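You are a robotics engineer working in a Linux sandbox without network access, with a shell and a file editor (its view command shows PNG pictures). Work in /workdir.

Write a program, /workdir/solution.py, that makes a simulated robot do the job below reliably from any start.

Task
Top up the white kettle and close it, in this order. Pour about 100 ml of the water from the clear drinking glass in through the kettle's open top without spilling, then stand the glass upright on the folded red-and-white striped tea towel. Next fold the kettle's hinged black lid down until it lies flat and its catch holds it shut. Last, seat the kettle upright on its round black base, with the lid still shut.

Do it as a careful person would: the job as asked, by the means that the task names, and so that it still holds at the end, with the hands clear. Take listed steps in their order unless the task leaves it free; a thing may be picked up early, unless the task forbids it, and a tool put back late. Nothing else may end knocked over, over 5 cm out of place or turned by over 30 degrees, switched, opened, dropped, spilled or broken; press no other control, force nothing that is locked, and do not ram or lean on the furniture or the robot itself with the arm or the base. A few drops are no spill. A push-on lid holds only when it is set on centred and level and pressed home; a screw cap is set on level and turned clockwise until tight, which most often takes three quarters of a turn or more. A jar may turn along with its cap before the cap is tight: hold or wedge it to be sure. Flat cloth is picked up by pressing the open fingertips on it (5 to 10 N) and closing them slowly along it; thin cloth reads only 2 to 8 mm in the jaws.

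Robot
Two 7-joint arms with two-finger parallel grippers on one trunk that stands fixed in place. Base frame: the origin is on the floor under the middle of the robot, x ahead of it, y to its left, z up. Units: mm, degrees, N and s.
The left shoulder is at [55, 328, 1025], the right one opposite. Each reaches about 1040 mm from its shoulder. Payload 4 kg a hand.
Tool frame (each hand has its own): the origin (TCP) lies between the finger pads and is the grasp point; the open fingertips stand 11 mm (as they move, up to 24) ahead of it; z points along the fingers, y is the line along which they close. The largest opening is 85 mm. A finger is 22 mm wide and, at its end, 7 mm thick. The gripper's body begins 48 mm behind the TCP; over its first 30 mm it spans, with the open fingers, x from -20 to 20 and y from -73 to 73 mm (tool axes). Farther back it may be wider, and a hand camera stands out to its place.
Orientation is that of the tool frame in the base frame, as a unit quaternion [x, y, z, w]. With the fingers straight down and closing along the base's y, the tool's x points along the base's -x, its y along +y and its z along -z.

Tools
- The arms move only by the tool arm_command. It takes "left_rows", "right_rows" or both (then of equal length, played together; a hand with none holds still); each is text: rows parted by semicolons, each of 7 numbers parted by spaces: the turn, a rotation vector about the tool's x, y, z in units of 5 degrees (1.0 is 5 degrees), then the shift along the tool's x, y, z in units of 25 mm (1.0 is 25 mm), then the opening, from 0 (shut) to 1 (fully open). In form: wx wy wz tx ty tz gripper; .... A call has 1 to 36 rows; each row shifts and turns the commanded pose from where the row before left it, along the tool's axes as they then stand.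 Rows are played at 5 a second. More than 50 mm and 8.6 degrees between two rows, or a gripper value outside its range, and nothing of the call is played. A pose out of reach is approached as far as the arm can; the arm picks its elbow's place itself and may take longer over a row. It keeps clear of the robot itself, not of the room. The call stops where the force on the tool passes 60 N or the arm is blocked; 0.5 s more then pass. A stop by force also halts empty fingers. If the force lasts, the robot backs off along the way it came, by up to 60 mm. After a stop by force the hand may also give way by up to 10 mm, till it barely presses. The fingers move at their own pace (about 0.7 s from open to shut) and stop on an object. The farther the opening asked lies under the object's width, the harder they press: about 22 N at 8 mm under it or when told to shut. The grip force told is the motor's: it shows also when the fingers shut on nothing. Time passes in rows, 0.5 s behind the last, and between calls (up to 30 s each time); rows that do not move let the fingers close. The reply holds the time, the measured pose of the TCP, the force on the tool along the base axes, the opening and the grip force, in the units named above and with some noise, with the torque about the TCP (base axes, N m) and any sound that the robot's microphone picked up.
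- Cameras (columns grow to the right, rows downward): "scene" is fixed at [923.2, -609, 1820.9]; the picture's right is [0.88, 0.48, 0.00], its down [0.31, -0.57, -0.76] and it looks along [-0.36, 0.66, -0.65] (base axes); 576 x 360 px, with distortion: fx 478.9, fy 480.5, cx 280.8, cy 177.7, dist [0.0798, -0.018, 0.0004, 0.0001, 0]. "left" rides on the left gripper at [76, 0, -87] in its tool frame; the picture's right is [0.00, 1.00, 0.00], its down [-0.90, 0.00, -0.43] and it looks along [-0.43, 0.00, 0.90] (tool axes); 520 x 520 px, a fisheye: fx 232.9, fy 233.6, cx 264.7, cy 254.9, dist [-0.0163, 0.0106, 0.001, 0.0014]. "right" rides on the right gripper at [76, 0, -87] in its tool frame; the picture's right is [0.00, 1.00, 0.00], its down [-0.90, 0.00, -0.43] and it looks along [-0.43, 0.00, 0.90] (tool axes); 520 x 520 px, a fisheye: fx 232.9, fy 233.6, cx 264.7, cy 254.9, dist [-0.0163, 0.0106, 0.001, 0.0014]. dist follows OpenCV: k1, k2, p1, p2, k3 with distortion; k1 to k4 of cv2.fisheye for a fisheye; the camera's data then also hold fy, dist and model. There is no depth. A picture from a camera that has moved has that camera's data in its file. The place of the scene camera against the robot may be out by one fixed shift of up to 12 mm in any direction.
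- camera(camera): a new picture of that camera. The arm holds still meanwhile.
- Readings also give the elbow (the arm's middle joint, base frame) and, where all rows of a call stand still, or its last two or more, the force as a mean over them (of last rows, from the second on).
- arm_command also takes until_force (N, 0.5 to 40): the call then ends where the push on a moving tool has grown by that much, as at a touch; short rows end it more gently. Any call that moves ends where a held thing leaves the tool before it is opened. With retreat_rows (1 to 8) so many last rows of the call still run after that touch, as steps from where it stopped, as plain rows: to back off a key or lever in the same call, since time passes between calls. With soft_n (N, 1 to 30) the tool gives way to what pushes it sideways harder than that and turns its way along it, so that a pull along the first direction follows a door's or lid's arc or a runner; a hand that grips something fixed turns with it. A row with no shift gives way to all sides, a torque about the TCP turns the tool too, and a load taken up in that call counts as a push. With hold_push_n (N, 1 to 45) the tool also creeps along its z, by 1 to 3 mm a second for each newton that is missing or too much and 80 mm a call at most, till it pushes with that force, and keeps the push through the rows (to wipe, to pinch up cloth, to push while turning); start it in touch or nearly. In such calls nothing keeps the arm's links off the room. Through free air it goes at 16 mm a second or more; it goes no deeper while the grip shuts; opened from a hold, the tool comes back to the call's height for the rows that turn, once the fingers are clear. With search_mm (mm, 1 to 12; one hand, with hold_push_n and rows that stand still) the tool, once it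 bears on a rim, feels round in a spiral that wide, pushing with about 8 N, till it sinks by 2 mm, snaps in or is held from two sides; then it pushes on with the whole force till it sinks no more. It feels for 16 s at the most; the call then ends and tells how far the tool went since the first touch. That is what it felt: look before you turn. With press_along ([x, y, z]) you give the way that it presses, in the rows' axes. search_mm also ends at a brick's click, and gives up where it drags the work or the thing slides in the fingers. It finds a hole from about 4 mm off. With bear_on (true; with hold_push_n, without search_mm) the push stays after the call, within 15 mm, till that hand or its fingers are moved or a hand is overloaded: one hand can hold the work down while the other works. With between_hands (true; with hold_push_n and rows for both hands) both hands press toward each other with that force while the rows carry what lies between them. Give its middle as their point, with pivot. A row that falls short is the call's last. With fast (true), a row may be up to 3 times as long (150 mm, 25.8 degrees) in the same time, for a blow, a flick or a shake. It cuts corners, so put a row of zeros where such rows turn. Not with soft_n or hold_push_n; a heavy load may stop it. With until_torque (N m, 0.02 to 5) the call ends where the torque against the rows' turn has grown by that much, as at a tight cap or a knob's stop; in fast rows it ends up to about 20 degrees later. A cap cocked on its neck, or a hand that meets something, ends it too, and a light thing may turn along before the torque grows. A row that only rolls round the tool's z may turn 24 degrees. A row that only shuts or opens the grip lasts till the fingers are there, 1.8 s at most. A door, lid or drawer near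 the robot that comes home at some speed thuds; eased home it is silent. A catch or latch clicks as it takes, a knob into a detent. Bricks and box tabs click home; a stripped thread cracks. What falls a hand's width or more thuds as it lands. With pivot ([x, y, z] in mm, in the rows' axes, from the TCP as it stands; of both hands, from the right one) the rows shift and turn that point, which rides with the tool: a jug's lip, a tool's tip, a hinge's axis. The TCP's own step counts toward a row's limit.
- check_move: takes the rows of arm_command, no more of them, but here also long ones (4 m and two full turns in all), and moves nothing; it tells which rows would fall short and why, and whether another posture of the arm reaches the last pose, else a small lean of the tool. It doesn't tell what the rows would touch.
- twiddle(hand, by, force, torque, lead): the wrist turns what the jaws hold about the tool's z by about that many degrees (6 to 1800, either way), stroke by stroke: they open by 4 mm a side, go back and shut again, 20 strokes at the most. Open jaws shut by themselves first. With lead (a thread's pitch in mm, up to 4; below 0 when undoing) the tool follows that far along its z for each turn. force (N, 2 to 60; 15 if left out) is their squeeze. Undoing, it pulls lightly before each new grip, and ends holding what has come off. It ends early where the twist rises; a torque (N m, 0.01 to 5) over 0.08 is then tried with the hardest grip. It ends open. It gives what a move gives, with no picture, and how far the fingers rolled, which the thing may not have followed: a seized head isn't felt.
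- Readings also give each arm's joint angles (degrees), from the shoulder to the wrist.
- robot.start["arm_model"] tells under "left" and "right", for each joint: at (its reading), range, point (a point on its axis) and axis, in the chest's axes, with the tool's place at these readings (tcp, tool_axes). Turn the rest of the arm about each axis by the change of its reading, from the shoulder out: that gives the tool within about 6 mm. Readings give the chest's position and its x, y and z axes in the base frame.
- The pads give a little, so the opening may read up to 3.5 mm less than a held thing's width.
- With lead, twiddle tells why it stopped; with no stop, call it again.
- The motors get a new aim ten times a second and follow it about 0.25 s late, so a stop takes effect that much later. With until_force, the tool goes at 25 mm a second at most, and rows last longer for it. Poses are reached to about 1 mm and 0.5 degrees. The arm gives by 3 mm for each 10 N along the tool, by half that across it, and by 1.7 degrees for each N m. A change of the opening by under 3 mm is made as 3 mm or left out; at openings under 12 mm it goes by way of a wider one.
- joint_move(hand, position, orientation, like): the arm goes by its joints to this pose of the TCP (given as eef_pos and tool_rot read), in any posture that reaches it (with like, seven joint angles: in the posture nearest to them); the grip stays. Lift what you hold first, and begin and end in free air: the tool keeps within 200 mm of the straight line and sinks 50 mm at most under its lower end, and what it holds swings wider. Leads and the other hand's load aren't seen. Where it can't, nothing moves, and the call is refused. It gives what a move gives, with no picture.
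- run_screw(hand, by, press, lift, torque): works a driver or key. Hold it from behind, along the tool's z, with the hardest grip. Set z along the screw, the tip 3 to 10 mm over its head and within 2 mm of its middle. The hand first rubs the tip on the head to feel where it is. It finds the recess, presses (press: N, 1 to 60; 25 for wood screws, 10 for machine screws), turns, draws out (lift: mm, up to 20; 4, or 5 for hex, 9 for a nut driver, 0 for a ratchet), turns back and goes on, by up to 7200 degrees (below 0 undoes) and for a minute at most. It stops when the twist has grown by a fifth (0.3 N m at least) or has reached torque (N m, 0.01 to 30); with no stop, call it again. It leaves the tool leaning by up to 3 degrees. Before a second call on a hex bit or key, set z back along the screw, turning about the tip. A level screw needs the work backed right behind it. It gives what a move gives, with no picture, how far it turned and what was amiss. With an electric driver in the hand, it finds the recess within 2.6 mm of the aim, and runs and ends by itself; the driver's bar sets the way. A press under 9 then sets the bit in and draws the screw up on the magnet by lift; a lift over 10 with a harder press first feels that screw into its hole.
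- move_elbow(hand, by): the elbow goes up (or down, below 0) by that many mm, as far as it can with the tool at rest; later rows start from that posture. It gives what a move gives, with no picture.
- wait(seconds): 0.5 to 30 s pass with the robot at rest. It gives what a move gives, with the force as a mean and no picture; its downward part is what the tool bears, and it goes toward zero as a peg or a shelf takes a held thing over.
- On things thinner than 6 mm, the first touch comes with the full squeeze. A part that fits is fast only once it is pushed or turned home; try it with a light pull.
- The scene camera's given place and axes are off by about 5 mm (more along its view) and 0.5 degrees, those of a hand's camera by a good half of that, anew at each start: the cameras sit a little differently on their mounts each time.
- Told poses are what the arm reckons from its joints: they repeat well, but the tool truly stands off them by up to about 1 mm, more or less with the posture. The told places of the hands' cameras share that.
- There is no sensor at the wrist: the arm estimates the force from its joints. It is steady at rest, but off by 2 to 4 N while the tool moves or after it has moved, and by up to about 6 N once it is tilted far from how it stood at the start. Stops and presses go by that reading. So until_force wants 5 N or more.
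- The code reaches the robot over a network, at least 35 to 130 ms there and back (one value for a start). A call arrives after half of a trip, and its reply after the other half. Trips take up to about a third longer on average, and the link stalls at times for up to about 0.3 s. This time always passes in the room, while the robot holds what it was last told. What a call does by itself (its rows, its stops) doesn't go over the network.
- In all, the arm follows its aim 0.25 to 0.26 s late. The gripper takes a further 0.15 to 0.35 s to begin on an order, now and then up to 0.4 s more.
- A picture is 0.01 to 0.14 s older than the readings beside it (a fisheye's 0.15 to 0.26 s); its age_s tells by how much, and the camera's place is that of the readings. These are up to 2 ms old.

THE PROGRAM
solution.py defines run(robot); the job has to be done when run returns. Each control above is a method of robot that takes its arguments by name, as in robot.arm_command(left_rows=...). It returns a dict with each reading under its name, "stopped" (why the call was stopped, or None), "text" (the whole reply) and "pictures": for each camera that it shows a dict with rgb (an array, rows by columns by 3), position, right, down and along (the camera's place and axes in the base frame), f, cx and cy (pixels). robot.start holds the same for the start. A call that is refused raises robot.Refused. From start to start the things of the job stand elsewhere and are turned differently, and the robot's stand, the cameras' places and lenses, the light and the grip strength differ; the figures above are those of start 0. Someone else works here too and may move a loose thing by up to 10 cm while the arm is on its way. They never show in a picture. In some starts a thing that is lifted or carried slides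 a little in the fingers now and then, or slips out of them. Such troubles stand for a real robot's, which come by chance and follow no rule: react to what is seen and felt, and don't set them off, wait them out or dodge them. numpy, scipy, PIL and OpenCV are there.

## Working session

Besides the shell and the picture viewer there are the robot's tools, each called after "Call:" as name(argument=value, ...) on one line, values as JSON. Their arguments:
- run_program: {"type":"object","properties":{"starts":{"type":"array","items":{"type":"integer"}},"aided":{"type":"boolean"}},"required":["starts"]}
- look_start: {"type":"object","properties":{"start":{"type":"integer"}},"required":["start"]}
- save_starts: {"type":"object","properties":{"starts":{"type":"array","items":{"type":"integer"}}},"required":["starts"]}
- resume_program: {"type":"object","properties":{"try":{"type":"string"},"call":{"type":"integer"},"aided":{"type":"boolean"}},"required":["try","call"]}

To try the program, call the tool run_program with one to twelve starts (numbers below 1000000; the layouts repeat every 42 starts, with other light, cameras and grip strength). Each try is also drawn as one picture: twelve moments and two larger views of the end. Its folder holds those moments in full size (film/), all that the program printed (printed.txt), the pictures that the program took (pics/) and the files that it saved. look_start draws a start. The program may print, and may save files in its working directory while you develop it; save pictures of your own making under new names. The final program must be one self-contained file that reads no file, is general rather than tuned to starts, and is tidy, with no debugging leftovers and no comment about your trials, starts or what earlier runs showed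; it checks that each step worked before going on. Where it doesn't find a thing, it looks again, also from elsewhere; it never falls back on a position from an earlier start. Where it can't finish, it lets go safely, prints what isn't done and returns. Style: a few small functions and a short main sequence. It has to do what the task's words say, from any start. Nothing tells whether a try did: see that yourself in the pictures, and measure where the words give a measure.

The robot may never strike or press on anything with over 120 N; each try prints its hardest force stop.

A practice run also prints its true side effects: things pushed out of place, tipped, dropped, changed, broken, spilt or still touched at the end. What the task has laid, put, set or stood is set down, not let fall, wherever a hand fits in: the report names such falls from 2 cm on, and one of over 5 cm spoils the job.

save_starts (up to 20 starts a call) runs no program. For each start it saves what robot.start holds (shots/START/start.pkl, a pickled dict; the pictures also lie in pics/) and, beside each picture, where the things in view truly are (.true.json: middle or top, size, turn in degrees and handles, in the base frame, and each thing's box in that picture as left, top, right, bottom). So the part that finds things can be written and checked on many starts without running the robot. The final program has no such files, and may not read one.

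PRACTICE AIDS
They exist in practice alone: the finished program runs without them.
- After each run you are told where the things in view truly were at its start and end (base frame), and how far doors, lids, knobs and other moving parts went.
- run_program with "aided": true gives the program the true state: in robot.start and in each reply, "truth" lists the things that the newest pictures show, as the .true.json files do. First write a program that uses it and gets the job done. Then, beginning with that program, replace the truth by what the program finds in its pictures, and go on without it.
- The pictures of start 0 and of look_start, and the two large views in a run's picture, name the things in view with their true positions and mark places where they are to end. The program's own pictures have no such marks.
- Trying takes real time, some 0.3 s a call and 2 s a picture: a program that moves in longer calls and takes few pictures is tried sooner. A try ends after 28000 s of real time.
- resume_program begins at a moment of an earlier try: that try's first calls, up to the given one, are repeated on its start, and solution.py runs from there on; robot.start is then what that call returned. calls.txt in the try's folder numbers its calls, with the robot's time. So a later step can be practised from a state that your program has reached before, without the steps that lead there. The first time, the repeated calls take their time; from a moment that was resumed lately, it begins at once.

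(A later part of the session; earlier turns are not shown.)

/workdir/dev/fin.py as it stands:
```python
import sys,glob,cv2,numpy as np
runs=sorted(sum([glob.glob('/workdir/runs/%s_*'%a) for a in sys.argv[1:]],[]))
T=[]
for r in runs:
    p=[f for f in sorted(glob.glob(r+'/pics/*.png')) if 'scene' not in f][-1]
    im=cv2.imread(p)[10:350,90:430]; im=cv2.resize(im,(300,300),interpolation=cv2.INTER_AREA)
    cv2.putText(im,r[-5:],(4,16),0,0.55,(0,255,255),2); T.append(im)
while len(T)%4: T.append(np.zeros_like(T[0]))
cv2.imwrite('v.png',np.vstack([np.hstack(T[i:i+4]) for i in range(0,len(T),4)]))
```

View /workdir/dev/v2.png

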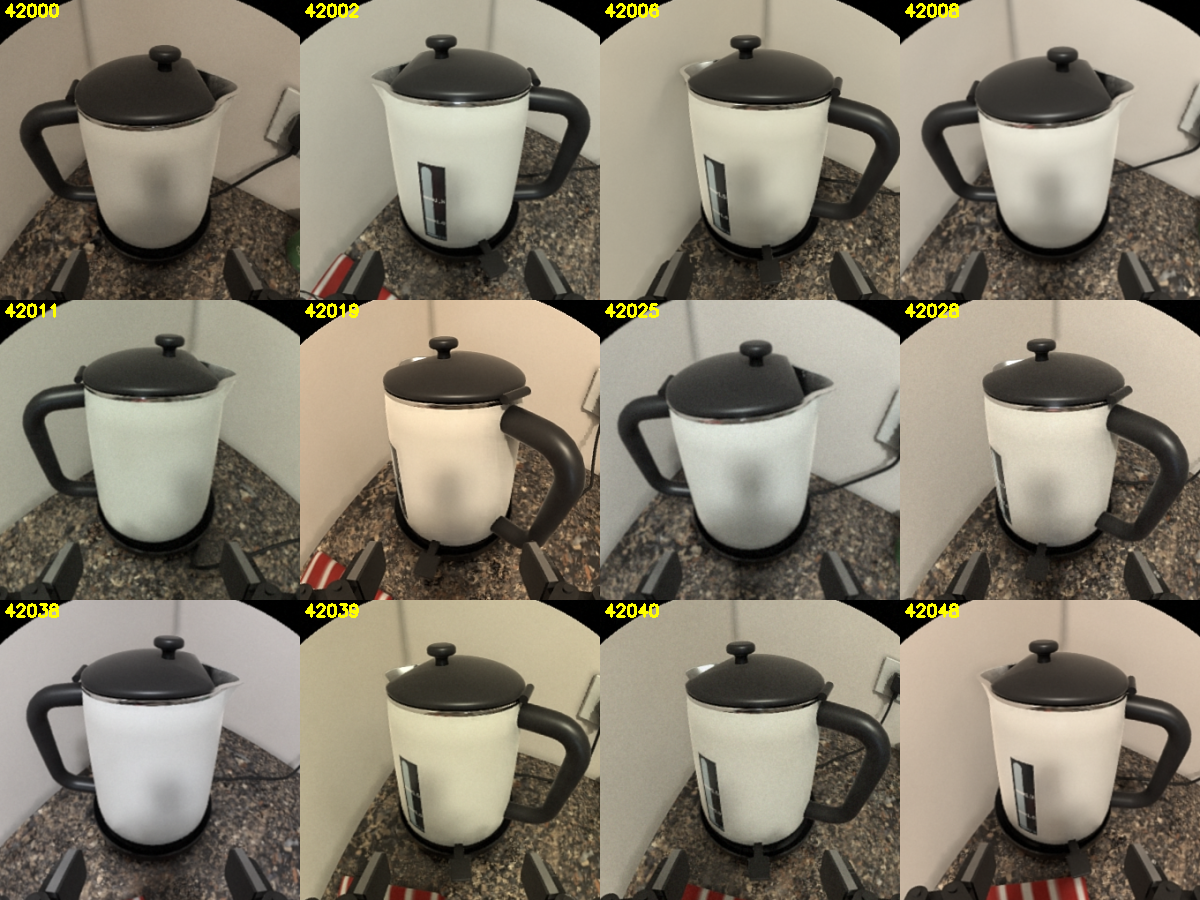

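View /workdir/dev/v.png

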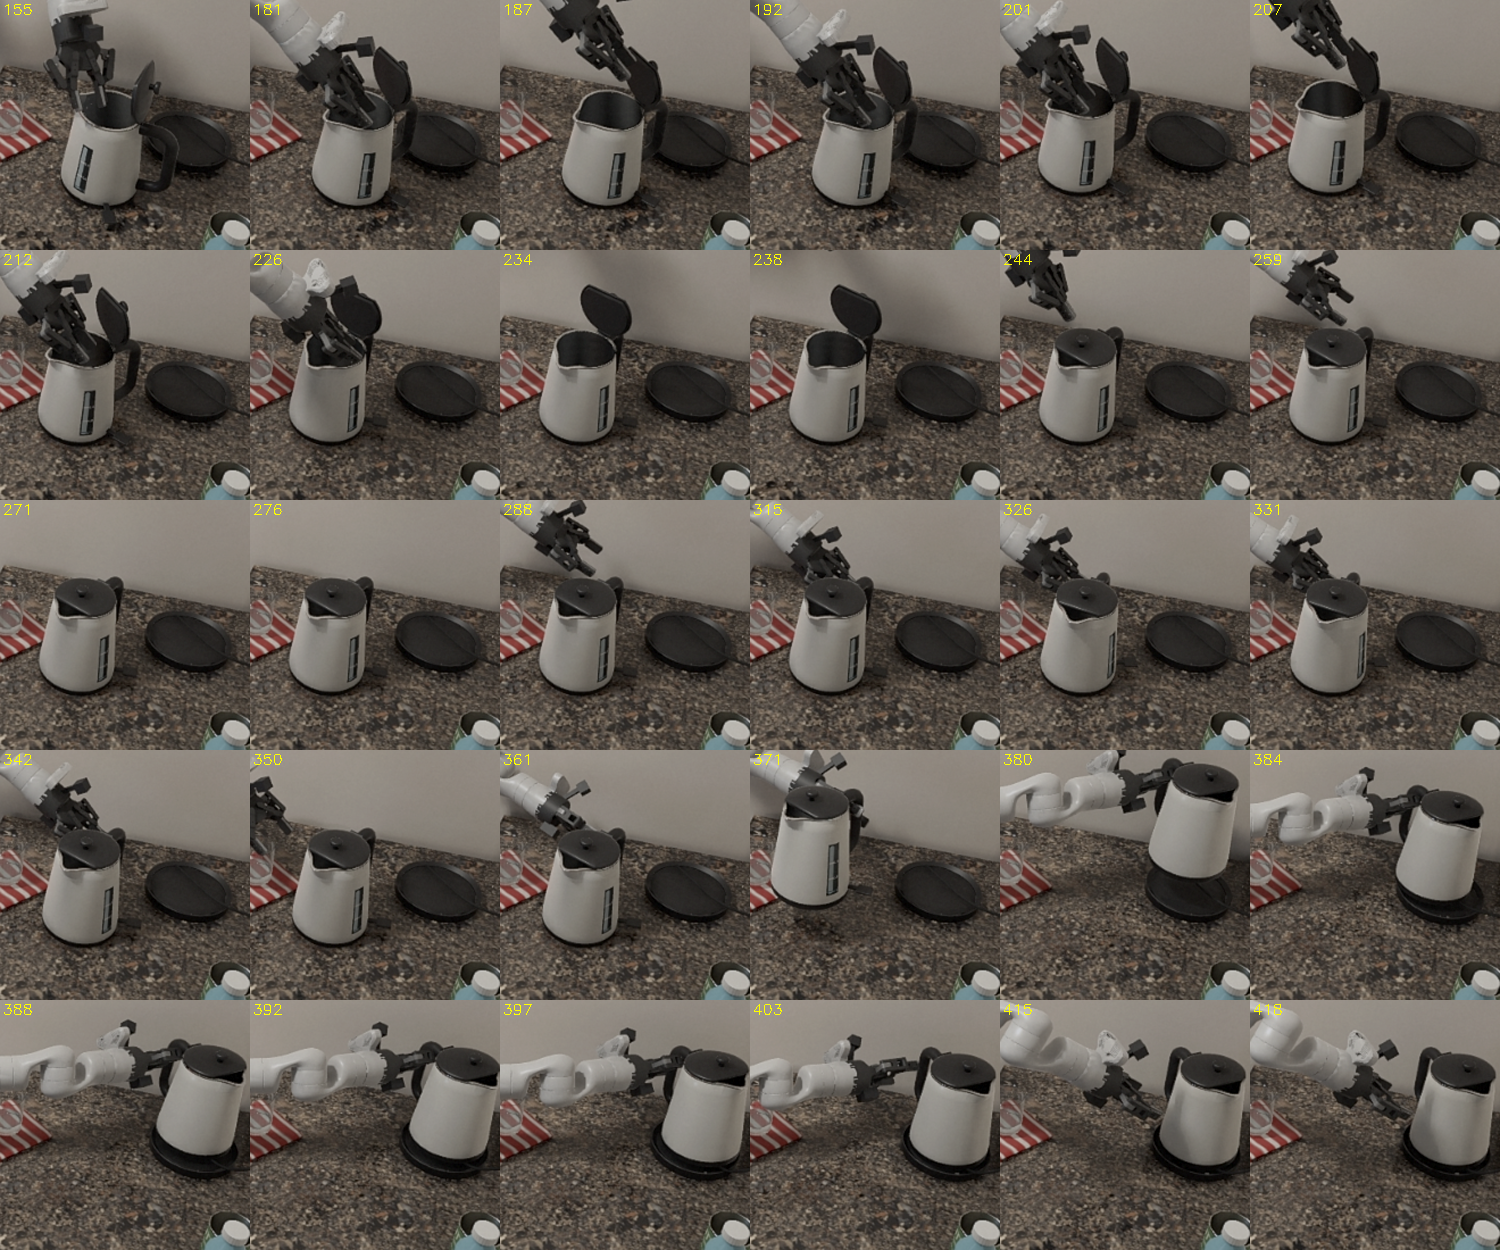

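Call:
run_program(starts=[42001,42003,42004,42005,42007,42009,42010,42012,42013,42014,42015,42017])

```text
start 42001: the program ran to its end; ended at 449 s after 314 calls; force stops 0; side effects: none; picture: runs/092_start42001/film.png
truly, at the start (base frame, mm): drinking glass middle [608.0, 65.0, 956.0], turned 143.0 degrees; kettle middle [881.0, -23.0, 1008.0], turned 89.0 degrees; folded tea towel middle [604.0, 340.0, 918.0], turned 143.0 degrees; kettle lid middle [880.0, -1.0, 1166.0], turned to 81.8 degrees (shut 0.0, open 82.0); kettle base top [953.0, 324.0, 927.0], turned -107.0 degrees
truly, at the end (base frame, mm): drinking glass middle [601.0, 341.0, 973.0], turned 174.0 degrees; kettle middle [935.0, 347.0, 1024.0], turned 124.0 degrees; folded tea towel middle [604.0, 340.0, 918.0], turned 143.0 degrees; kettle lid middle [950.0, 324.0, 1125.0], turned to -0.0 degrees (shut 0.0, open 82.0); kettle base middle [952.0, 323.0, 921.0], turned -17.0 degrees; kettle base cord middle [1048.0, 277.0, 962.0]; kettle base plug middle [1088.0, 140.0, 1080.0], turned -90.0 degrees; top kitchen unit drawer middle [725.0, 199.0, 787.0], slid to 0.0 (shut 0.0, open 475.0); empty condensed milk tin middle [1030.0, 30.0, 951.0], turned -180.0 degrees; washing-up liquid cap middle [1008.0, -69.0, 1091.0], turned -90.0 degrees; bottle of washing-up liquid middle [1008.0, -69.0, 1002.0], turned -90.0 degrees; second kitchen unit drawer middle [725.0, 199.0, 642.0], slid to 0.0 (shut 0.0, open 475.0)
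truly, parts that move: kettle lid turns from 0 (shut) to 82 (open) degrees: 81.8 at the start, -0 to 82 on the way, -0 at the end; top kitchen unit drawer slides from 0 (shut) to 475 (open) mm: 0 at the start, 0 to 0 on the way, 0 at the end; kettle switch turns from 0 (shut) to 14 (open) degrees: 0 at the start, 0 to 0 on the way, 0 at the end; second kitchen unit drawer slides from 0 (shut) to 475 (open) mm: 0 at the start, 0 to 0 on the way, 0 at the end; tap spout turns from 0 (shut) to 60 (open) degrees: 0 at the start, 0 to 0 on the way, 0 at the end
About 98 ml were poured.
All done.

start 42003: the program ran to its end; ended at 344 s after 235 calls; force stops 0; side effects: none; picture: runs/092_start42003/film.png
truly, at the start (base frame, mm): drinking glass middle [616.0, -38.0, 956.0], turned 75.0 degrees; kettle middle [870.0, 63.0, 1008.0], turned -98.0 degrees; folded tea towel middle [626.0, 202.0, 918.0], turned 30.0 degrees; kettle lid middle [868.0, 41.0, 1166.0], turned to 81.8 degrees (shut 0.0, open 82.0); kettle base top [897.0, 303.0, 927.0], turned 85.0 degrees
truly, at the end (base frame, mm): drinking glass middle [623.0, 200.0, 973.0], turned 75.0 degrees; kettle middle [895.0, 271.0, 1024.0], turned -99.0 degrees; folded tea towel middle [626.0, 202.0, 918.0], turned 30.0 degrees; kettle lid middle [900.0, 298.0, 1125.0], turned to -0.0 degrees (shut 0.0, open 82.0); kettle switch middle [795.0, 262.0, 948.0], turned to 0.0 degrees (shut 0.0, open 14.0); kettle base middle [897.0, 303.0, 921.0], turned 175.0 degrees; kettle base cord middle [960.0, 153.0, 974.0]; top kitchen unit drawer middle [725.0, 199.0, 787.0], slid to 0.0 (shut 0.0, open 475.0); kettle base plug middle [1088.0, 140.0, 1080.0], turned -90.0 degrees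; empty condensed milk tin middle [1030.0, 30.0, 951.0], turned -180.0 degrees; washing-up liquid cap middle [1008.0, -69.0, 1091.0], turned -90.0 degrees; bottle of washing-up liquid middle [1008.0, -69.0, 1002.0], turned -90.0 degrees; second kitchen unit drawer middle [725.0, 199.0, 642.0], slid to 0.0 (shut 0.0, open 475.0)
truly, parts that move: kettle lid turns from 0 (shut) to 82 (open) degrees: 81.8 at the start, -0 to 82 on the way, -0 at the end; kettle switch turns from 0 (shut) to 14 (open) degrees: 0 at the start, 0 to 0 on the way, 0 at the end; top kitchen unit drawer slides from 0 (shut) to 475 (open) mm: 0 at the start, 0 to 0 on the way, 0 at the end; second kitchen unit drawer slides from 0 (shut) to 475 (open) mm: 0 at the start, 0 to 0 on the way, 0 at the end; tap spout turns from 0 (shut) to 60 (open) degrees: 0 at the start, 0 to 0 on the way, 0 at the end
About 100 ml were poured.
All done.

start 42004: the program ran to its end; ended at 348 s after 232 calls; force stops 0; side effects: none; picture: runs/092_start42004/film.png
truly, at the start (base frame, mm): drinking glass middle [640.0, -130.0, 956.0], turned -3.0 degrees; kettle middle [864.0, 2.0, 1008.0], turned -98.0 degrees; folded tea towel middle [605.0, 136.0, 918.0], turned -46.0 degrees; kettle lid middle [861.0, -20.0, 1166.0], turned to 81.8 degrees (shut 0.0, open 82.0); kettle base top [888.0, 303.0, 927.0], turned 54.0 degrees
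truly, at the end (base frame, mm): drinking glass middle [608.0, 137.0, 973.0], turned 7.0 degrees; kettle middle [880.0, 272.0, 1024.0], turned -108.0 degrees; folded tea towel middle [605.0, 136.0, 918.0], turned -46.0 degrees; kettle lid middle [889.0, 298.0, 1125.0], turned to -0.0 degrees (shut 0.0, open 82.0); kettle switch middle [780.0, 279.0, 948.0], turned to 0.0 degrees (shut 0.0, open 14.0); kettle base middle [888.0, 303.0, 921.0], turned 144.0 degrees; kettle base cord middle [943.0, 189.0, 975.0]; top kitchen unit drawer middle [725.0, 199.0, 787.0], slid to 0.0 (shut 0.0, open 475.0); kettle base plug middle [1088.0, 140.0, 1080.0], turned -90.0 degrees; empty condensed milk tin middle [1030.0, 30.0, 951.0], turned -180.0 degrees; washing-up liquid cap middle [1008.0, -69.0, 1091.0], turned -90.0 degrees; bottle of washing-up liquid middle [1008.0, -69.0, 1002.0], turned -90.0 degrees; second kitchen unit drawer middle [725.0, 199.0, 642.0], slid to 0.0 (shut 0.0, open 475.0)
truly, parts that move: kettle lid turns from 0 (shut) to 82 (open) degrees: 81.8 at the start, -0 to 81.9 on the way, -0 at the end; kettle switch turns from 0 (shut) to 14 (open) degrees: 0 at the start, 0 to 0 on the way, 0 at the end; top kitchen unit drawer slides from 0 (shut) to 475 (open) mm: 0 at the start, 0 to 0 on the way, 0 at the end; second kitchen unit drawer slides from 0 (shut) to 475 (open) mm: 0 at the start, 0 to 0 on the way, 0 at the end; tap spout turns from 0 (shut) to 60 (open) degrees: 0 at the start, 0 to 0 on the way, 0 at the end
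About 99 ml were poured.
All done.

start 42005: the program ran to its end; ended at 543 s after 376 calls; force stops 0; side effects: none; picture: runs/092_start42005/film.png
truly, at the start (base frame, mm): drinking glass middle [655.0, 134.0, 956.0], turned 72.0 degrees; kettle middle [914.0, 33.0, 1008.0], turned -89.0 degrees; folded tea towel middle [646.0, 362.0, 918.0], turned 129.0 degrees; kettle lid middle [915.0, 11.0, 1166.0], turned to 81.8 degrees (shut 0.0, open 82.0); kettle base top [934.0, 329.0, 927.0], turned 163.0 degrees
truly, at the end (base frame, mm): drinking glass middle [643.0, 358.0, 973.0], turned 64.0 degrees; kettle middle [914.0, 350.0, 1024.0], turned 136.0 degrees; folded tea towel middle [646.0, 362.0, 918.0], turned 129.0 degrees; kettle lid middle [934.0, 330.0, 1125.0], turned to -0.0 degrees (shut 0.0, open 82.0); kettle base middle [934.0, 329.0, 921.0], turned -107.0 degrees; kettle base cord middle [1075.0, 176.0, 943.0]; top kitchen unit drawer middle [775.0, 199.0, 787.0], slid to 0.0 (shut 0.0, open 475.0); kettle base plug middle [1138.0, 140.0, 1080.0], turned -90.0 degrees; empty condensed milk tin middle [1080.0, 30.0, 951.0], turned -180.0 degrees; washing-up liquid cap middle [1058.0, -69.0, 1091.0], turned -90.0 degrees; bottle of washing-up liquid middle [1058.0, -69.0, 1002.0], turned -90.0 degrees; second kitchen unit drawer middle [775.0, 199.0, 642.0], slid to 0.0 (shut 0.0, open 475.0)
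truly, parts that move: kettle lid turns from 0 (shut) to 82 (open) degrees: 81.8 at the start, -0 to 81.9 on the way, -0 at the end; kettle switch turns from 0 (shut) to 14 (open) degrees: 0 at the start, 0 to 0 on the way, 0 at the end; top kitchen unit drawer slides from 0 (shut) to 475 (open) mm: 0 at the start, 0 to 0 on the way, 0 at the end; second kitchen unit drawer slides from 0 (shut) to 475 (open) mm: 0 at the start, 0 to 0 on the way, 0 at the end; tap spout turns from 0 (shut) to 60 (open) degrees: 0 at the start, 0 to 0 on the way, 0 at the end
About 93 ml were poured.
All done.

start 42007: the program ran to its end; ended at 316 s after 211 calls; force stops 0; side effects: none; picture: runs/092_start42007/film.png
truly, at the start (base frame, mm): drinking glass middle [649.0, -24.0, 956.0], turned -72.0 degrees; kettle middle [843.0, 109.0, 1008.0], turned -102.0 degrees; folded tea towel middle [571.0, 227.0, 918.0], turned -1.0 degrees; kettle lid middle [839.0, 88.0, 1166.0], turned to 81.8 degrees (shut 0.0, open 82.0); kettle base top [915.0, 357.0, 927.0], turned 89.0 degrees
truly, at the end (base frame, mm): drinking glass middle [570.0, 225.0, 973.0], turned -71.0 degrees; kettle middle [908.0, 326.0, 1024.0], turned -99.0 degrees; folded tea towel middle [571.0, 227.0, 918.0], turned -1.0 degrees; kettle lid middle [913.0, 354.0, 1125.0], turned to -0.0 degrees (shut 0.0, open 82.0); kettle base top [915.0, 357.0, 927.0], turned 89.0 degrees; kettle switch middle [809.0, 318.0, 948.0], turned to 0.0 degrees (shut 0.0, open 14.0); kettle base middle [915.0, 357.0, 921.0], turned 179.0 degrees; kettle base cord middle [971.0, 196.0, 966.0]; top kitchen unit drawer middle [725.0, 249.0, 787.0], slid to 0.0 (shut 0.0, open 475.0); kettle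 base plug middle [1088.0, 190.0, 1080.0], turned -90.0 degrees; empty condensed milk tin middle [1030.0, 80.0, 951.0], turned -180.0 degrees; washing-up liquid cap middle [1008.0, -19.0, 1091.0], turned -90.0 degrees; bottle of washing-up liquid middle [1008.0, -19.0, 1002.0], turned -90.0 degrees; second kitchen unit drawer middle [725.0, 249.0, 642.0], slid to 0.0 (shut 0.0, open 475.0)
truly, parts that move: kettle lid turns from 0 (shut) to 82 (open) degrees: 81.8 at the start, -0 to 81.8 on the way, -0 at the end; kettle switch turns from 0 (shut) to 14 (open) degrees: 0 at the start, 0 to 0 on the way, 0 at the end; top kitchen unit drawer slides from 0 (shut) to 475 (open) mm: 0 at the start, 0 to 0 on the way, 0 at the end; second kitchen unit drawer slides from 0 (shut) to 475 (open) mm: 0 at the start, 0 to 0 on the way, 0 at the end; tap spout turns from 0 (shut) to 60 (open) degrees: 0 at the start, 0 to 0 on the way, 0 at the end
About 97 ml were poured.
All done.

start 42009: the program ran to its end; ended at 414 s after 294 calls; force stops 0; side effects: none; picture: runs/092_start42009/film.png
truly, at the start (base frame, mm): drinking glass middle [673.0, -64.0, 956.0], turned 83.0 degrees; kettle middle [679.0, 100.0, 1008.0], turned -168.0 degrees; folded tea towel middle [612.0, 430.0, 918.0], turned -6.0 degrees; kettle lid middle [658.0, 95.0, 1166.0], turned to 81.8 degrees (shut 0.0, open 82.0); kettle base top [913.0, 342.0, 927.0], turned 4.0 degrees; kettle switch middle [636.0, 189.0, 932.0], turned to 0.0 degrees (shut 0.0, open 14.0)
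truly, at the end (base frame, mm): drinking glass middle [616.0, 429.0, 973.0], turned 140.0 degrees; kettle middle [907.0, 367.0, 1027.0], turned 126.0 degrees; folded tea towel middle [612.0, 430.0, 918.0], turned -6.0 degrees; kettle lid middle [924.0, 349.0, 1128.0], turned to -0.0 degrees (shut 0.0, open 82.0); kettle base cord middle [963.0, 263.0, 959.0]; kettle base middle [925.0, 335.0, 921.0], turned 101.0 degrees; kettle base plug middle [1088.0, 190.0, 1080.0], turned -90.0 degrees; top kitchen unit drawer middle [725.0, 249.0, 787.0], slid to 0.0 (shut 0.0, open 475.0); empty condensed milk tin middle [1030.0, 80.0, 951.0], turned -180.0 degrees; washing-up liquid cap middle [1008.0, -19.0, 1091.0], turned -90.0 degrees; bottle of washing-up liquid middle [1008.0, -19.0, 1002.0], turned -90.0 degrees; second kitchen unit drawer middle [725.0, 249.0, 642.0], slid to 0.0 (shut 0.0, open 475.0)
truly, parts that move: kettle lid turns from 0 (shut) to 82 (open) degrees: 81.8 at the start, -0 to 81.9 on the way, -0 at the end; kettle switch turns from 0 (shut) to 14 (open) degrees: 0 at the start, 0 to 0 on the way, 0 at the end; top kitchen unit drawer slides from 0 (shut) to 475 (open) mm: 0 at the start, 0 to 0 on the way, 0 at the end; second kitchen unit drawer slides from 0 (shut) to 475 (open) mm: 0 at the start, 0 to 0 on the way, 0 at the end
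About 95 ml were poured.
All done.

start 42010: the program ran to its end; ended at 328 s after 216 calls; force stops 0; side effects: none; picture: runs/092_start42010/film.png
truly, at the start (base frame, mm): drinking glass middle [453.0, -473.0, 956.0], turned 138.0 degrees; kettle middle [638.0, -555.0, 1008.0], turned -147.0 degrees; folded tea towel middle [593.0, -257.0, 918.0], turned 89.0 degrees; kettle lid middle [620.0, -567.0, 1166.0], turned to 81.8 degrees (shut 0.0, open 82.0); kettle base top [903.0, -444.0, 927.0], turned -46.0 degrees; kettle switch middle [566.0, -487.0, 932.0], turned to 0.0 degrees (shut 0.0, open 14.0); top kitchen unit drawer middle [653.0, -372.0, 787.0], slid to 0.0 (shut 0.0, open 475.0)
truly, at the end (base frame, mm): drinking glass middle [593.0, -256.0, 973.0], turned 48.0 degrees; kettle middle [879.0, -474.0, 1028.0], turned -146.0 degrees; folded tea towel middle [593.0, -257.0, 918.0], turned 89.0 degrees; kettle lid middle [908.0, -459.0, 1128.0], turned to -0.0 degrees (shut 0.0, open 82.0); kettle base top [898.0, -455.0, 927.0], turned -43.0 degrees; kettle switch middle [802.0, -407.0, 956.0], turned to 0.0 degrees (shut 0.0, open 14.0); kettle base middle [898.0, -455.0, 921.0], turned 47.0 degrees; kettle base cord middle [850.0, -532.0, 959.0]; kettle base plug middle [868.0, -670.0, 1080.0], turned -135.0 degrees; top kitchen unit drawer middle [653.0, -372.0, 787.0], slid to 0.0 (shut 0.0, open 475.0); empty condensed milk tin middle [750.0, -707.0, 951.0], turned 135.0 degrees; washing-up liquid cap middle [664.0, -762.0, 1091.0], turned -135.0 degrees
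truly, parts that move: kettle lid turns from 0 (shut) to 82 (open) degrees: 81.8 at the start, -0 to 81.8 on the way, -0 at the end; kettle switch turns from 0 (shut) to 14 (open) degrees: 0 at the start, 0 to 0 on the way, 0 at the end; top kitchen unit drawer slides from 0 (shut) to 475 (open) mm: 0 at the start, 0 to 0 on the way, 0 at the end; tap spout turns from 0 (shut) to 60 (open) degrees: 0 at the start, 0 to 0 on the way, 0 at the end; tap lever turns from 0 (shut) to 40 (open) degrees: -0 at the start, -0 to -0 on the way, -0 at the end; second kitchen unit drawer slides from 0 (shut) to 475 (open) mm: 0 at the start, 0 to 0 on the way, 0 at the end
About 99 ml were poured.
All done.

start 42012: the program ran to its end; ended at 285 s after 200 calls; force stops 0; side effects: none; picture: runs/092_start42012/film.png
truly, at the start (base frame, mm): drinking glass middle [574.0, 56.0, 956.0], turned 51.0 degrees; kettle middle [821.0, 60.0, 1008.0], turned 92.0 degrees; folded tea towel middle [557.0, 337.0, 918.0], turned -164.0 degrees; kettle lid middle [819.0, 82.0, 1166.0], turned to 81.8 degrees (shut 0.0, open 82.0); kettle base top [910.0, 306.0, 927.0], turned -82.0 degrees
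truly, at the end (base frame, mm): drinking glass middle [553.0, 338.0, 973.0], turned 61.0 degrees; kettle middle [904.0, 326.0, 1027.0], turned 122.0 degrees; folded tea towel middle [557.0, 337.0, 918.0], turned -164.0 degrees; kettle lid middle [913.0, 300.0, 1128.0], turned to -0.0 degrees (shut 0.0, open 82.0); kettle base middle [925.0, 296.0, 921.0], turned -1.0 degrees; kettle base cord middle [1004.0, 253.0, 959.0]; kettle base plug middle [1088.0, 140.0, 1080.0], turned -90.0 degrees; top kitchen unit drawer middle [725.0, 199.0, 787.0], slid to 0.0 (shut 0.0, open 475.0); empty condensed milk tin middle [1030.0, 30.0, 951.0], turned -180.0 degrees; washing-up liquid cap middle [1008.0, -69.0, 1091.0], turned -90.0 degrees; bottle of washing-up liquid middle [1008.0, -69.0, 1002.0], turned -90.0 degrees; second kitchen unit drawer middle [725.0, 199.0, 642.0], slid to 0.0 (shut 0.0, open 475.0)
truly, parts that move: kettle lid turns from 0 (shut) to 82 (open) degrees: 81.8 at the start, -0 to 81.8 on the way, -0 at the end; top kitchen unit drawer slides from 0 (shut) to 475 (open) mm: 0 at the start, 0 to 0 on the way, 0 at the end; kettle switch turns from 0 (shut) to 14 (open) degrees: 0 at the start, 0 to 0 on the way, 0 at the end; second kitchen unit drawer slides from 0 (shut) to 475 (open) mm: 0 at the start, 0 to 0 on the way, 0 at the end; tap spout turns from 0 (shut) to 60 (open) degrees: 0 at the start, 0 to 0 on the way, 0 at the end
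About 99 ml were poured.
All done.

start 42013: the program ran to its end; ended at 523 s after 346 calls; force stops 0; side effects: none; picture: runs/092_start42013/film.png
truly, at the start (base frame, mm): drinking glass middle [656.0, -9.0, 956.0], turned 131.0 degrees; kettle middle [862.0, -67.0, 1008.0], turned -100.0 degrees; folded tea towel middle [606.0, 317.0, 918.0], turned 131.0 degrees; kettle lid middle [859.0, -88.0, 1166.0], turned to 81.8 degrees (shut 0.0, open 82.0); kettle base top [889.0, 242.0, 927.0], turned 120.0 degrees
truly, at the end (base frame, mm): drinking glass middle [602.0, 316.0, 973.0], turned 142.0 degrees; kettle middle [877.0, 267.0, 1024.0], turned 119.0 degrees; folded tea towel middle [606.0, 317.0, 918.0], turned 131.0 degrees; kettle lid middle [890.0, 242.0, 1125.0], turned to -0.0 degrees (shut 0.0, open 82.0); kettle base middle [889.0, 242.0, 921.0], turned -150.0 degrees; kettle base cord middle [998.0, 105.0, 958.0]; kettle switch middle [949.0, 335.0, 948.0], turned to 0.0 degrees (shut 0.0, open 14.0); top kitchen unit drawer middle [725.0, 199.0, 787.0], slid to 0.0 (shut 0.0, open 475.0); kettle base plug middle [1088.0, 140.0, 1080.0], turned -90.0 degrees; empty condensed milk tin middle [1030.0, 30.0, 951.0], turned -180.0 degrees; washing-up liquid cap middle [1008.0, -69.0, 1091.0], turned -90.0 degrees; bottle of washing-up liquid middle [1008.0, -69.0, 1002.0], turned -90.0 degrees; second kitchen unit drawer middle [725.0, 199.0, 642.0], slid to 0.0 (shut 0.0, open 475.0)
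truly, parts that move: kettle lid turns from 0 (shut) to 82 (open) degrees: 81.8 at the start, -0 to 81.9 on the way, -0 at the end; kettle switch turns from 0 (shut) to 14 (open) degrees: 0 at the start, 0 to 0 on the way, 0 at the end; top kitchen unit drawer slides from 0 (shut) to 475 (open) mm: 0 at the start, 0 to 0 on the way, 0 at the end; second kitchen unit drawer slides from 0 (shut) to 475 (open) mm: 0 at the start, 0 to 0 on the way, 0 at the end; tap spout turns from 0 (shut) to 60 (open) degrees: 0 at the start, 0 to 0 on the way, 0 at the end; tap lever turns from 0 (shut) to 40 (open) degrees: -0 at the start, -0 to -0 on the way, -0 at the end
About 98 ml were poured.
All done.

start 42014: the program ran to its end; ended at 328 s after 242 calls; force stops 0; side effects: none; picture: runs/092_start42014/film.png
truly, at the start (base frame, mm): drinking glass middle [520.0, 121.0, 956.0], turned 122.0 degrees; kettle middle [780.0, 72.0, 1008.0], turned 121.0 degrees; folded tea towel middle [587.0, 340.0, 918.0], turned -117.0 degrees; kettle lid middle [768.0, 90.0, 1166.0], turned to 81.8 degrees (shut 0.0, open 82.0); kettle base top [953.0, 375.0, 927.0], turned -3.0 degrees
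truly, at the end (base frame, mm): drinking glass middle [586.0, 340.0, 973.0], turned 146.0 degrees; kettle middle [946.0, 394.0, 1027.0], turned 123.0 degrees; folded tea towel middle [587.0, 340.0, 918.0], turned -117.0 degrees; kettle lid middle [963.0, 376.0, 1129.0], turned to -0.0 degrees (shut 0.0, open 82.0); kettle base cord middle [981.0, 277.0, 958.0]; kettle base middle [959.0, 365.0, 921.0], turned 94.0 degrees; kettle base plug middle [1088.0, 190.0, 1080.0], turned -90.0 degrees; top kitchen unit drawer middle [725.0, 249.0, 787.0], slid to 0.0 (shut 0.0, open 475.0); empty condensed milk tin middle [1030.0, 80.0, 951.0], turned -180.0 degrees; washing-up liquid cap middle [1008.0, -19.0, 1091.0], turned -90.0 degrees; bottle of washing-up liquid middle [1008.0, -19.0, 1002.0], turned -90.0 degrees
truly, parts that move: kettle lid turns from 0 (shut) to 82 (open) degrees: 81.8 at the start, -0 to 81.9 on the way, -0 at the end; kettle switch turns from 0 (shut) to 14 (open) degrees: 0 at the start, 0 to 0 on the way, 0 at the end; top kitchen unit drawer slides from 0 (shut) to 475 (open) mm: 0 at the start, 0 to 0 on the way, 0 at the end; second kitchen unit drawer slides from 0 (shut) to 475 (open) mm: 0 at the start, 0 to 0 on the way, 0 at the end; tap spout turns from 0 (shut) to 60 (open) degrees: 0 at the start, 0 to 0 on the way, 0 at the end
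About 104 ml were poured.
All done.

start 42015: the program ran to its end; ended at 345 s after 216 calls; force stops 0; side effects: none; picture: runs/092_start42015/film.png
truly, at the start (base frame, mm): drinking glass middle [432.0, 472.0, 956.0], turned -49.0 degrees; kettle middle [620.0, 570.0, 1008.0], turned -45.0 degrees; folded tea towel middle [300.0, 601.0, 918.0], turned 142.0 degrees; kettle lid middle [636.0, 555.0, 1166.0], turned to 81.8 degrees (shut 0.0, open 82.0); kettle base top [392.0, 832.0, 927.0], turned 132.0 degrees; kettle switch middle [569.0, 484.0, 932.0], turned to 0.0 degrees (shut 0.0, open 14.0); top kitchen unit drawer middle [408.0, 618.0, 787.0], slid to 0.0 (shut 0.0, open 475.0)
truly, at the end (base frame, mm): drinking glass middle [298.0, 602.0, 973.0], turned -24.0 degrees; kettle middle [423.0, 817.0, 1024.0], turned -32.0 degrees; folded tea towel middle [300.0, 601.0, 918.0], turned 142.0 degrees; kettle lid middle [399.0, 833.0, 1125.0], turned to -0.0 degrees (shut 0.0, open 82.0); kettle switch middle [391.0, 723.0, 948.0], turned to 0.0 degrees (shut 0.0, open 14.0); kettle base middle [392.0, 832.0, 921.0], turned -138.0 degrees; kettle base cord middle [573.0, 772.0, 971.0]; top kitchen unit drawer middle [408.0, 618.0, 787.0], slid to 0.0 (shut 0.0, open 475.0); kettle base plug middle [705.0, 833.0, 1080.0], turned -45.0 degrees; empty condensed milk tin middle [742.0, 714.0, 951.0], turned -135.0 degrees
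truly, parts that move: kettle lid turns from 0 (shut) to 82 (open) degrees: 81.8 at the start, -0 to 81.8 on the way, -0 at the end; kettle switch turns from 0 (shut) to 14 (open) degrees: 0 at the start, 0 to 0 on the way, 0 at the end; top kitchen unit drawer slides from 0 (shut) to 475 (open) mm: 0 at the start, 0 to 0 on the way, 0 at the end; tap spout turns from 0 (shut) to 60 (open) degrees: 0 at the start, 0 to 0 on the way, 0 at the end; second kitchen unit drawer slides from 0 (shut) to 475 (open) mm: 0 at the start, 0 to 0 on the way, 0 at the end
About 96 ml were poured.
All done.

start 42017: the program ran to its end; ended at 321 s after 222 calls; force stops 0; side effects: none; picture: runs/092_start42017/film.png
truly, at the start (base frame, mm): drinking glass middle [445.0, -489.0, 956.0], turned -53.0 degrees; kettle middle [649.0, -579.0, 1008.0], turned 51.0 degrees; folded tea towel middle [640.0, -199.0, 918.0], turned -17.0 degrees; kettle lid middle [662.0, -562.0, 1166.0], turned to 81.8 degrees (shut 0.0, open 82.0); kettle base top [856.0, -394.0, 927.0], turned 33.0 degrees; door lever middle [8.0, 660.0, 1021.0], turned to -0.0 degrees (shut 0.0, open 40.0); top kitchen unit drawer middle [618.0, -408.0, 787.0], slid to 0.0 (shut 0.0, open 475.0)
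truly, at the end (base frame, mm): drinking glass middle [639.0, -197.0, 973.0], turned -43.0 degrees; kettle middle [833.0, -373.0, 1024.0], turned 146.0 degrees; folded tea towel middle [640.0, -199.0, 918.0], turned -17.0 degrees; kettle lid middle [856.0, -389.0, 1125.0], turned to -0.0 degrees (shut 0.0, open 82.0); kettle base cord middle [781.0, -567.0, 966.0]; kettle base middle [856.0, -394.0, 921.0], turned 123.0 degrees; kettle base plug middle [833.0, -705.0, 1080.0], turned -135.0 degrees; kettle switch middle [867.0, -280.0, 948.0], turned to 0.0 degrees (shut 0.0, open 14.0); empty condensed milk tin middle [714.0, -742.0, 951.0], turned 135.0 degrees; washing-up liquid cap middle [629.0, -797.0, 1091.0], turned -135.0 degrees; bottle of washing-up liquid middle [629.0, -797.0, 1002.0], turned -135.0 degrees; door lever middle [8.0, 660.0, 1021.0], turned to -0.0 degrees (shut 0.0, open 40.0)
truly, parts that move: kettle lid turns from 0 (shut) to 82 (open) degrees: 81.8 at the start, -0 to 81.8 on the way, -0 at the end; door lever turns from 0 (shut) to 40 (open) degrees: -0 at the start, -0 to -0 on the way, -0 at the end; top kitchen unit drawer slides from 0 (shut) to 475 (open) mm: 0 at the start, 0 to 0 on the way, 0 at the end; kettle switch turns from 0 (shut) to 14 (open) degrees: 0 at the start, 0 to 0 on the way, 0 at the end; second kitchen unit drawer slides from 0 (shut) to 475 (open) mm: 0 at the start, 0 to 0 on the way, 0 at the end
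About 102 ml were poured.
All done.
```

```bash
cd /workdir/dev; python fin.py 092; cmp ../solution.py final_091.py && echo same; grep -n "print(\|open(\|pickle\|#" ../solution.py | cut -c1-140; awk 'length>130' ../solution.py | wc -l
```

```text
same
33:# ---------------------------------------------------------------- geometry
135:# ---------------------------------------------------------------- the arm
317:# ---------------------------------------------------------------- pictures
471:# ---------------------------------------------------------------- the things
544:# ---------------------------------------------------------------- planning
893:# ---------------------------------------------------------------- finding the things
894:# An edge is three rows: a point, the way from it to the brighter side, and the surface's normal. It shows
895:# where the view grazes that surface; a border between colours has a zero normal and shows from all sides.
918:# For each thing: its traits in a picture, how much they vary, and the outline of what has these traits.
1072:# ---------------------------------------------------------------- keeping track
1234:# ---------------------------------------------------------------- the steps
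1461:    print(f"About {poured:.0f} ml were poured.")
1628:            print(f"Trouble: {trouble}.")
1645:        print(f"Trouble: {trouble}.")
1646:    print("Not done: " + ", ".join(STEPS[step] for step in to_do) + "." if to_do else "All done.")
0
```

View /workdir/dev/v.png

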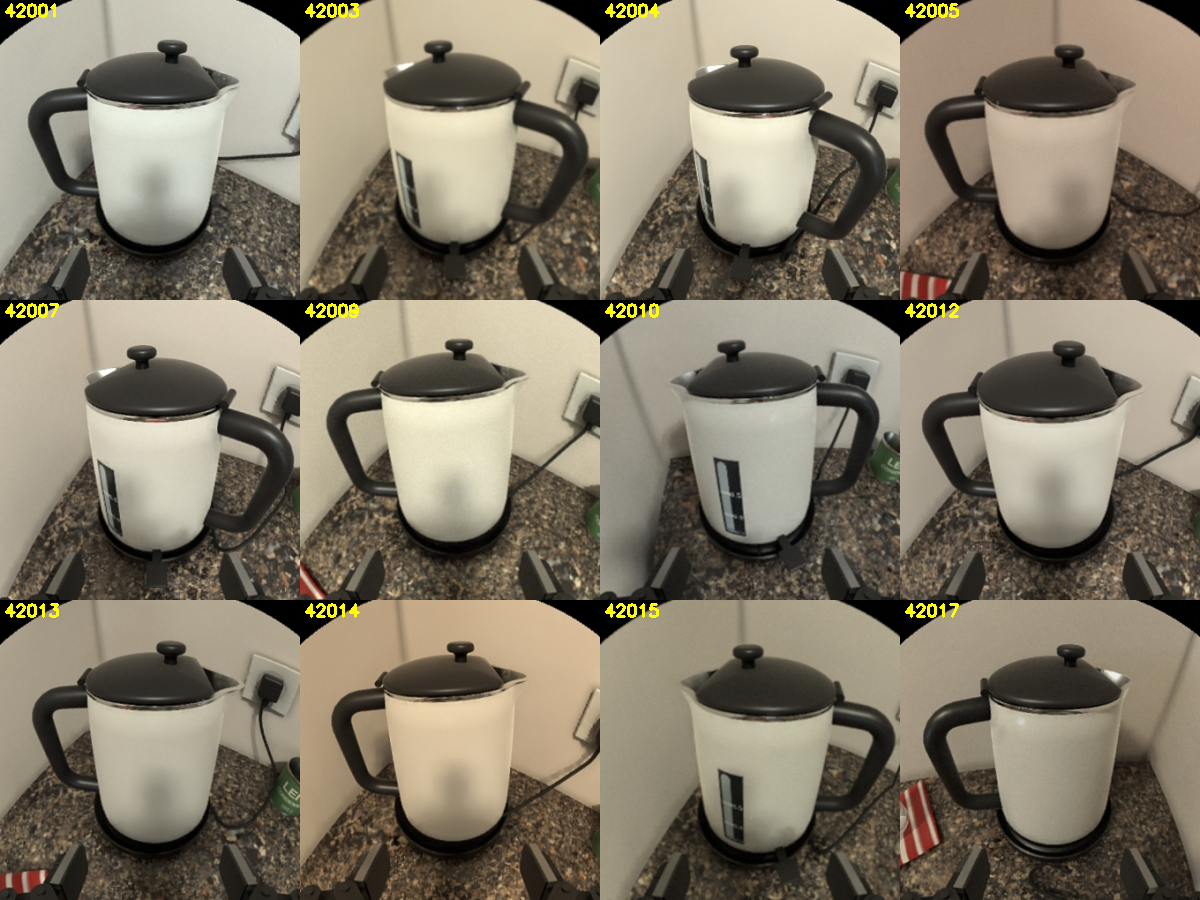

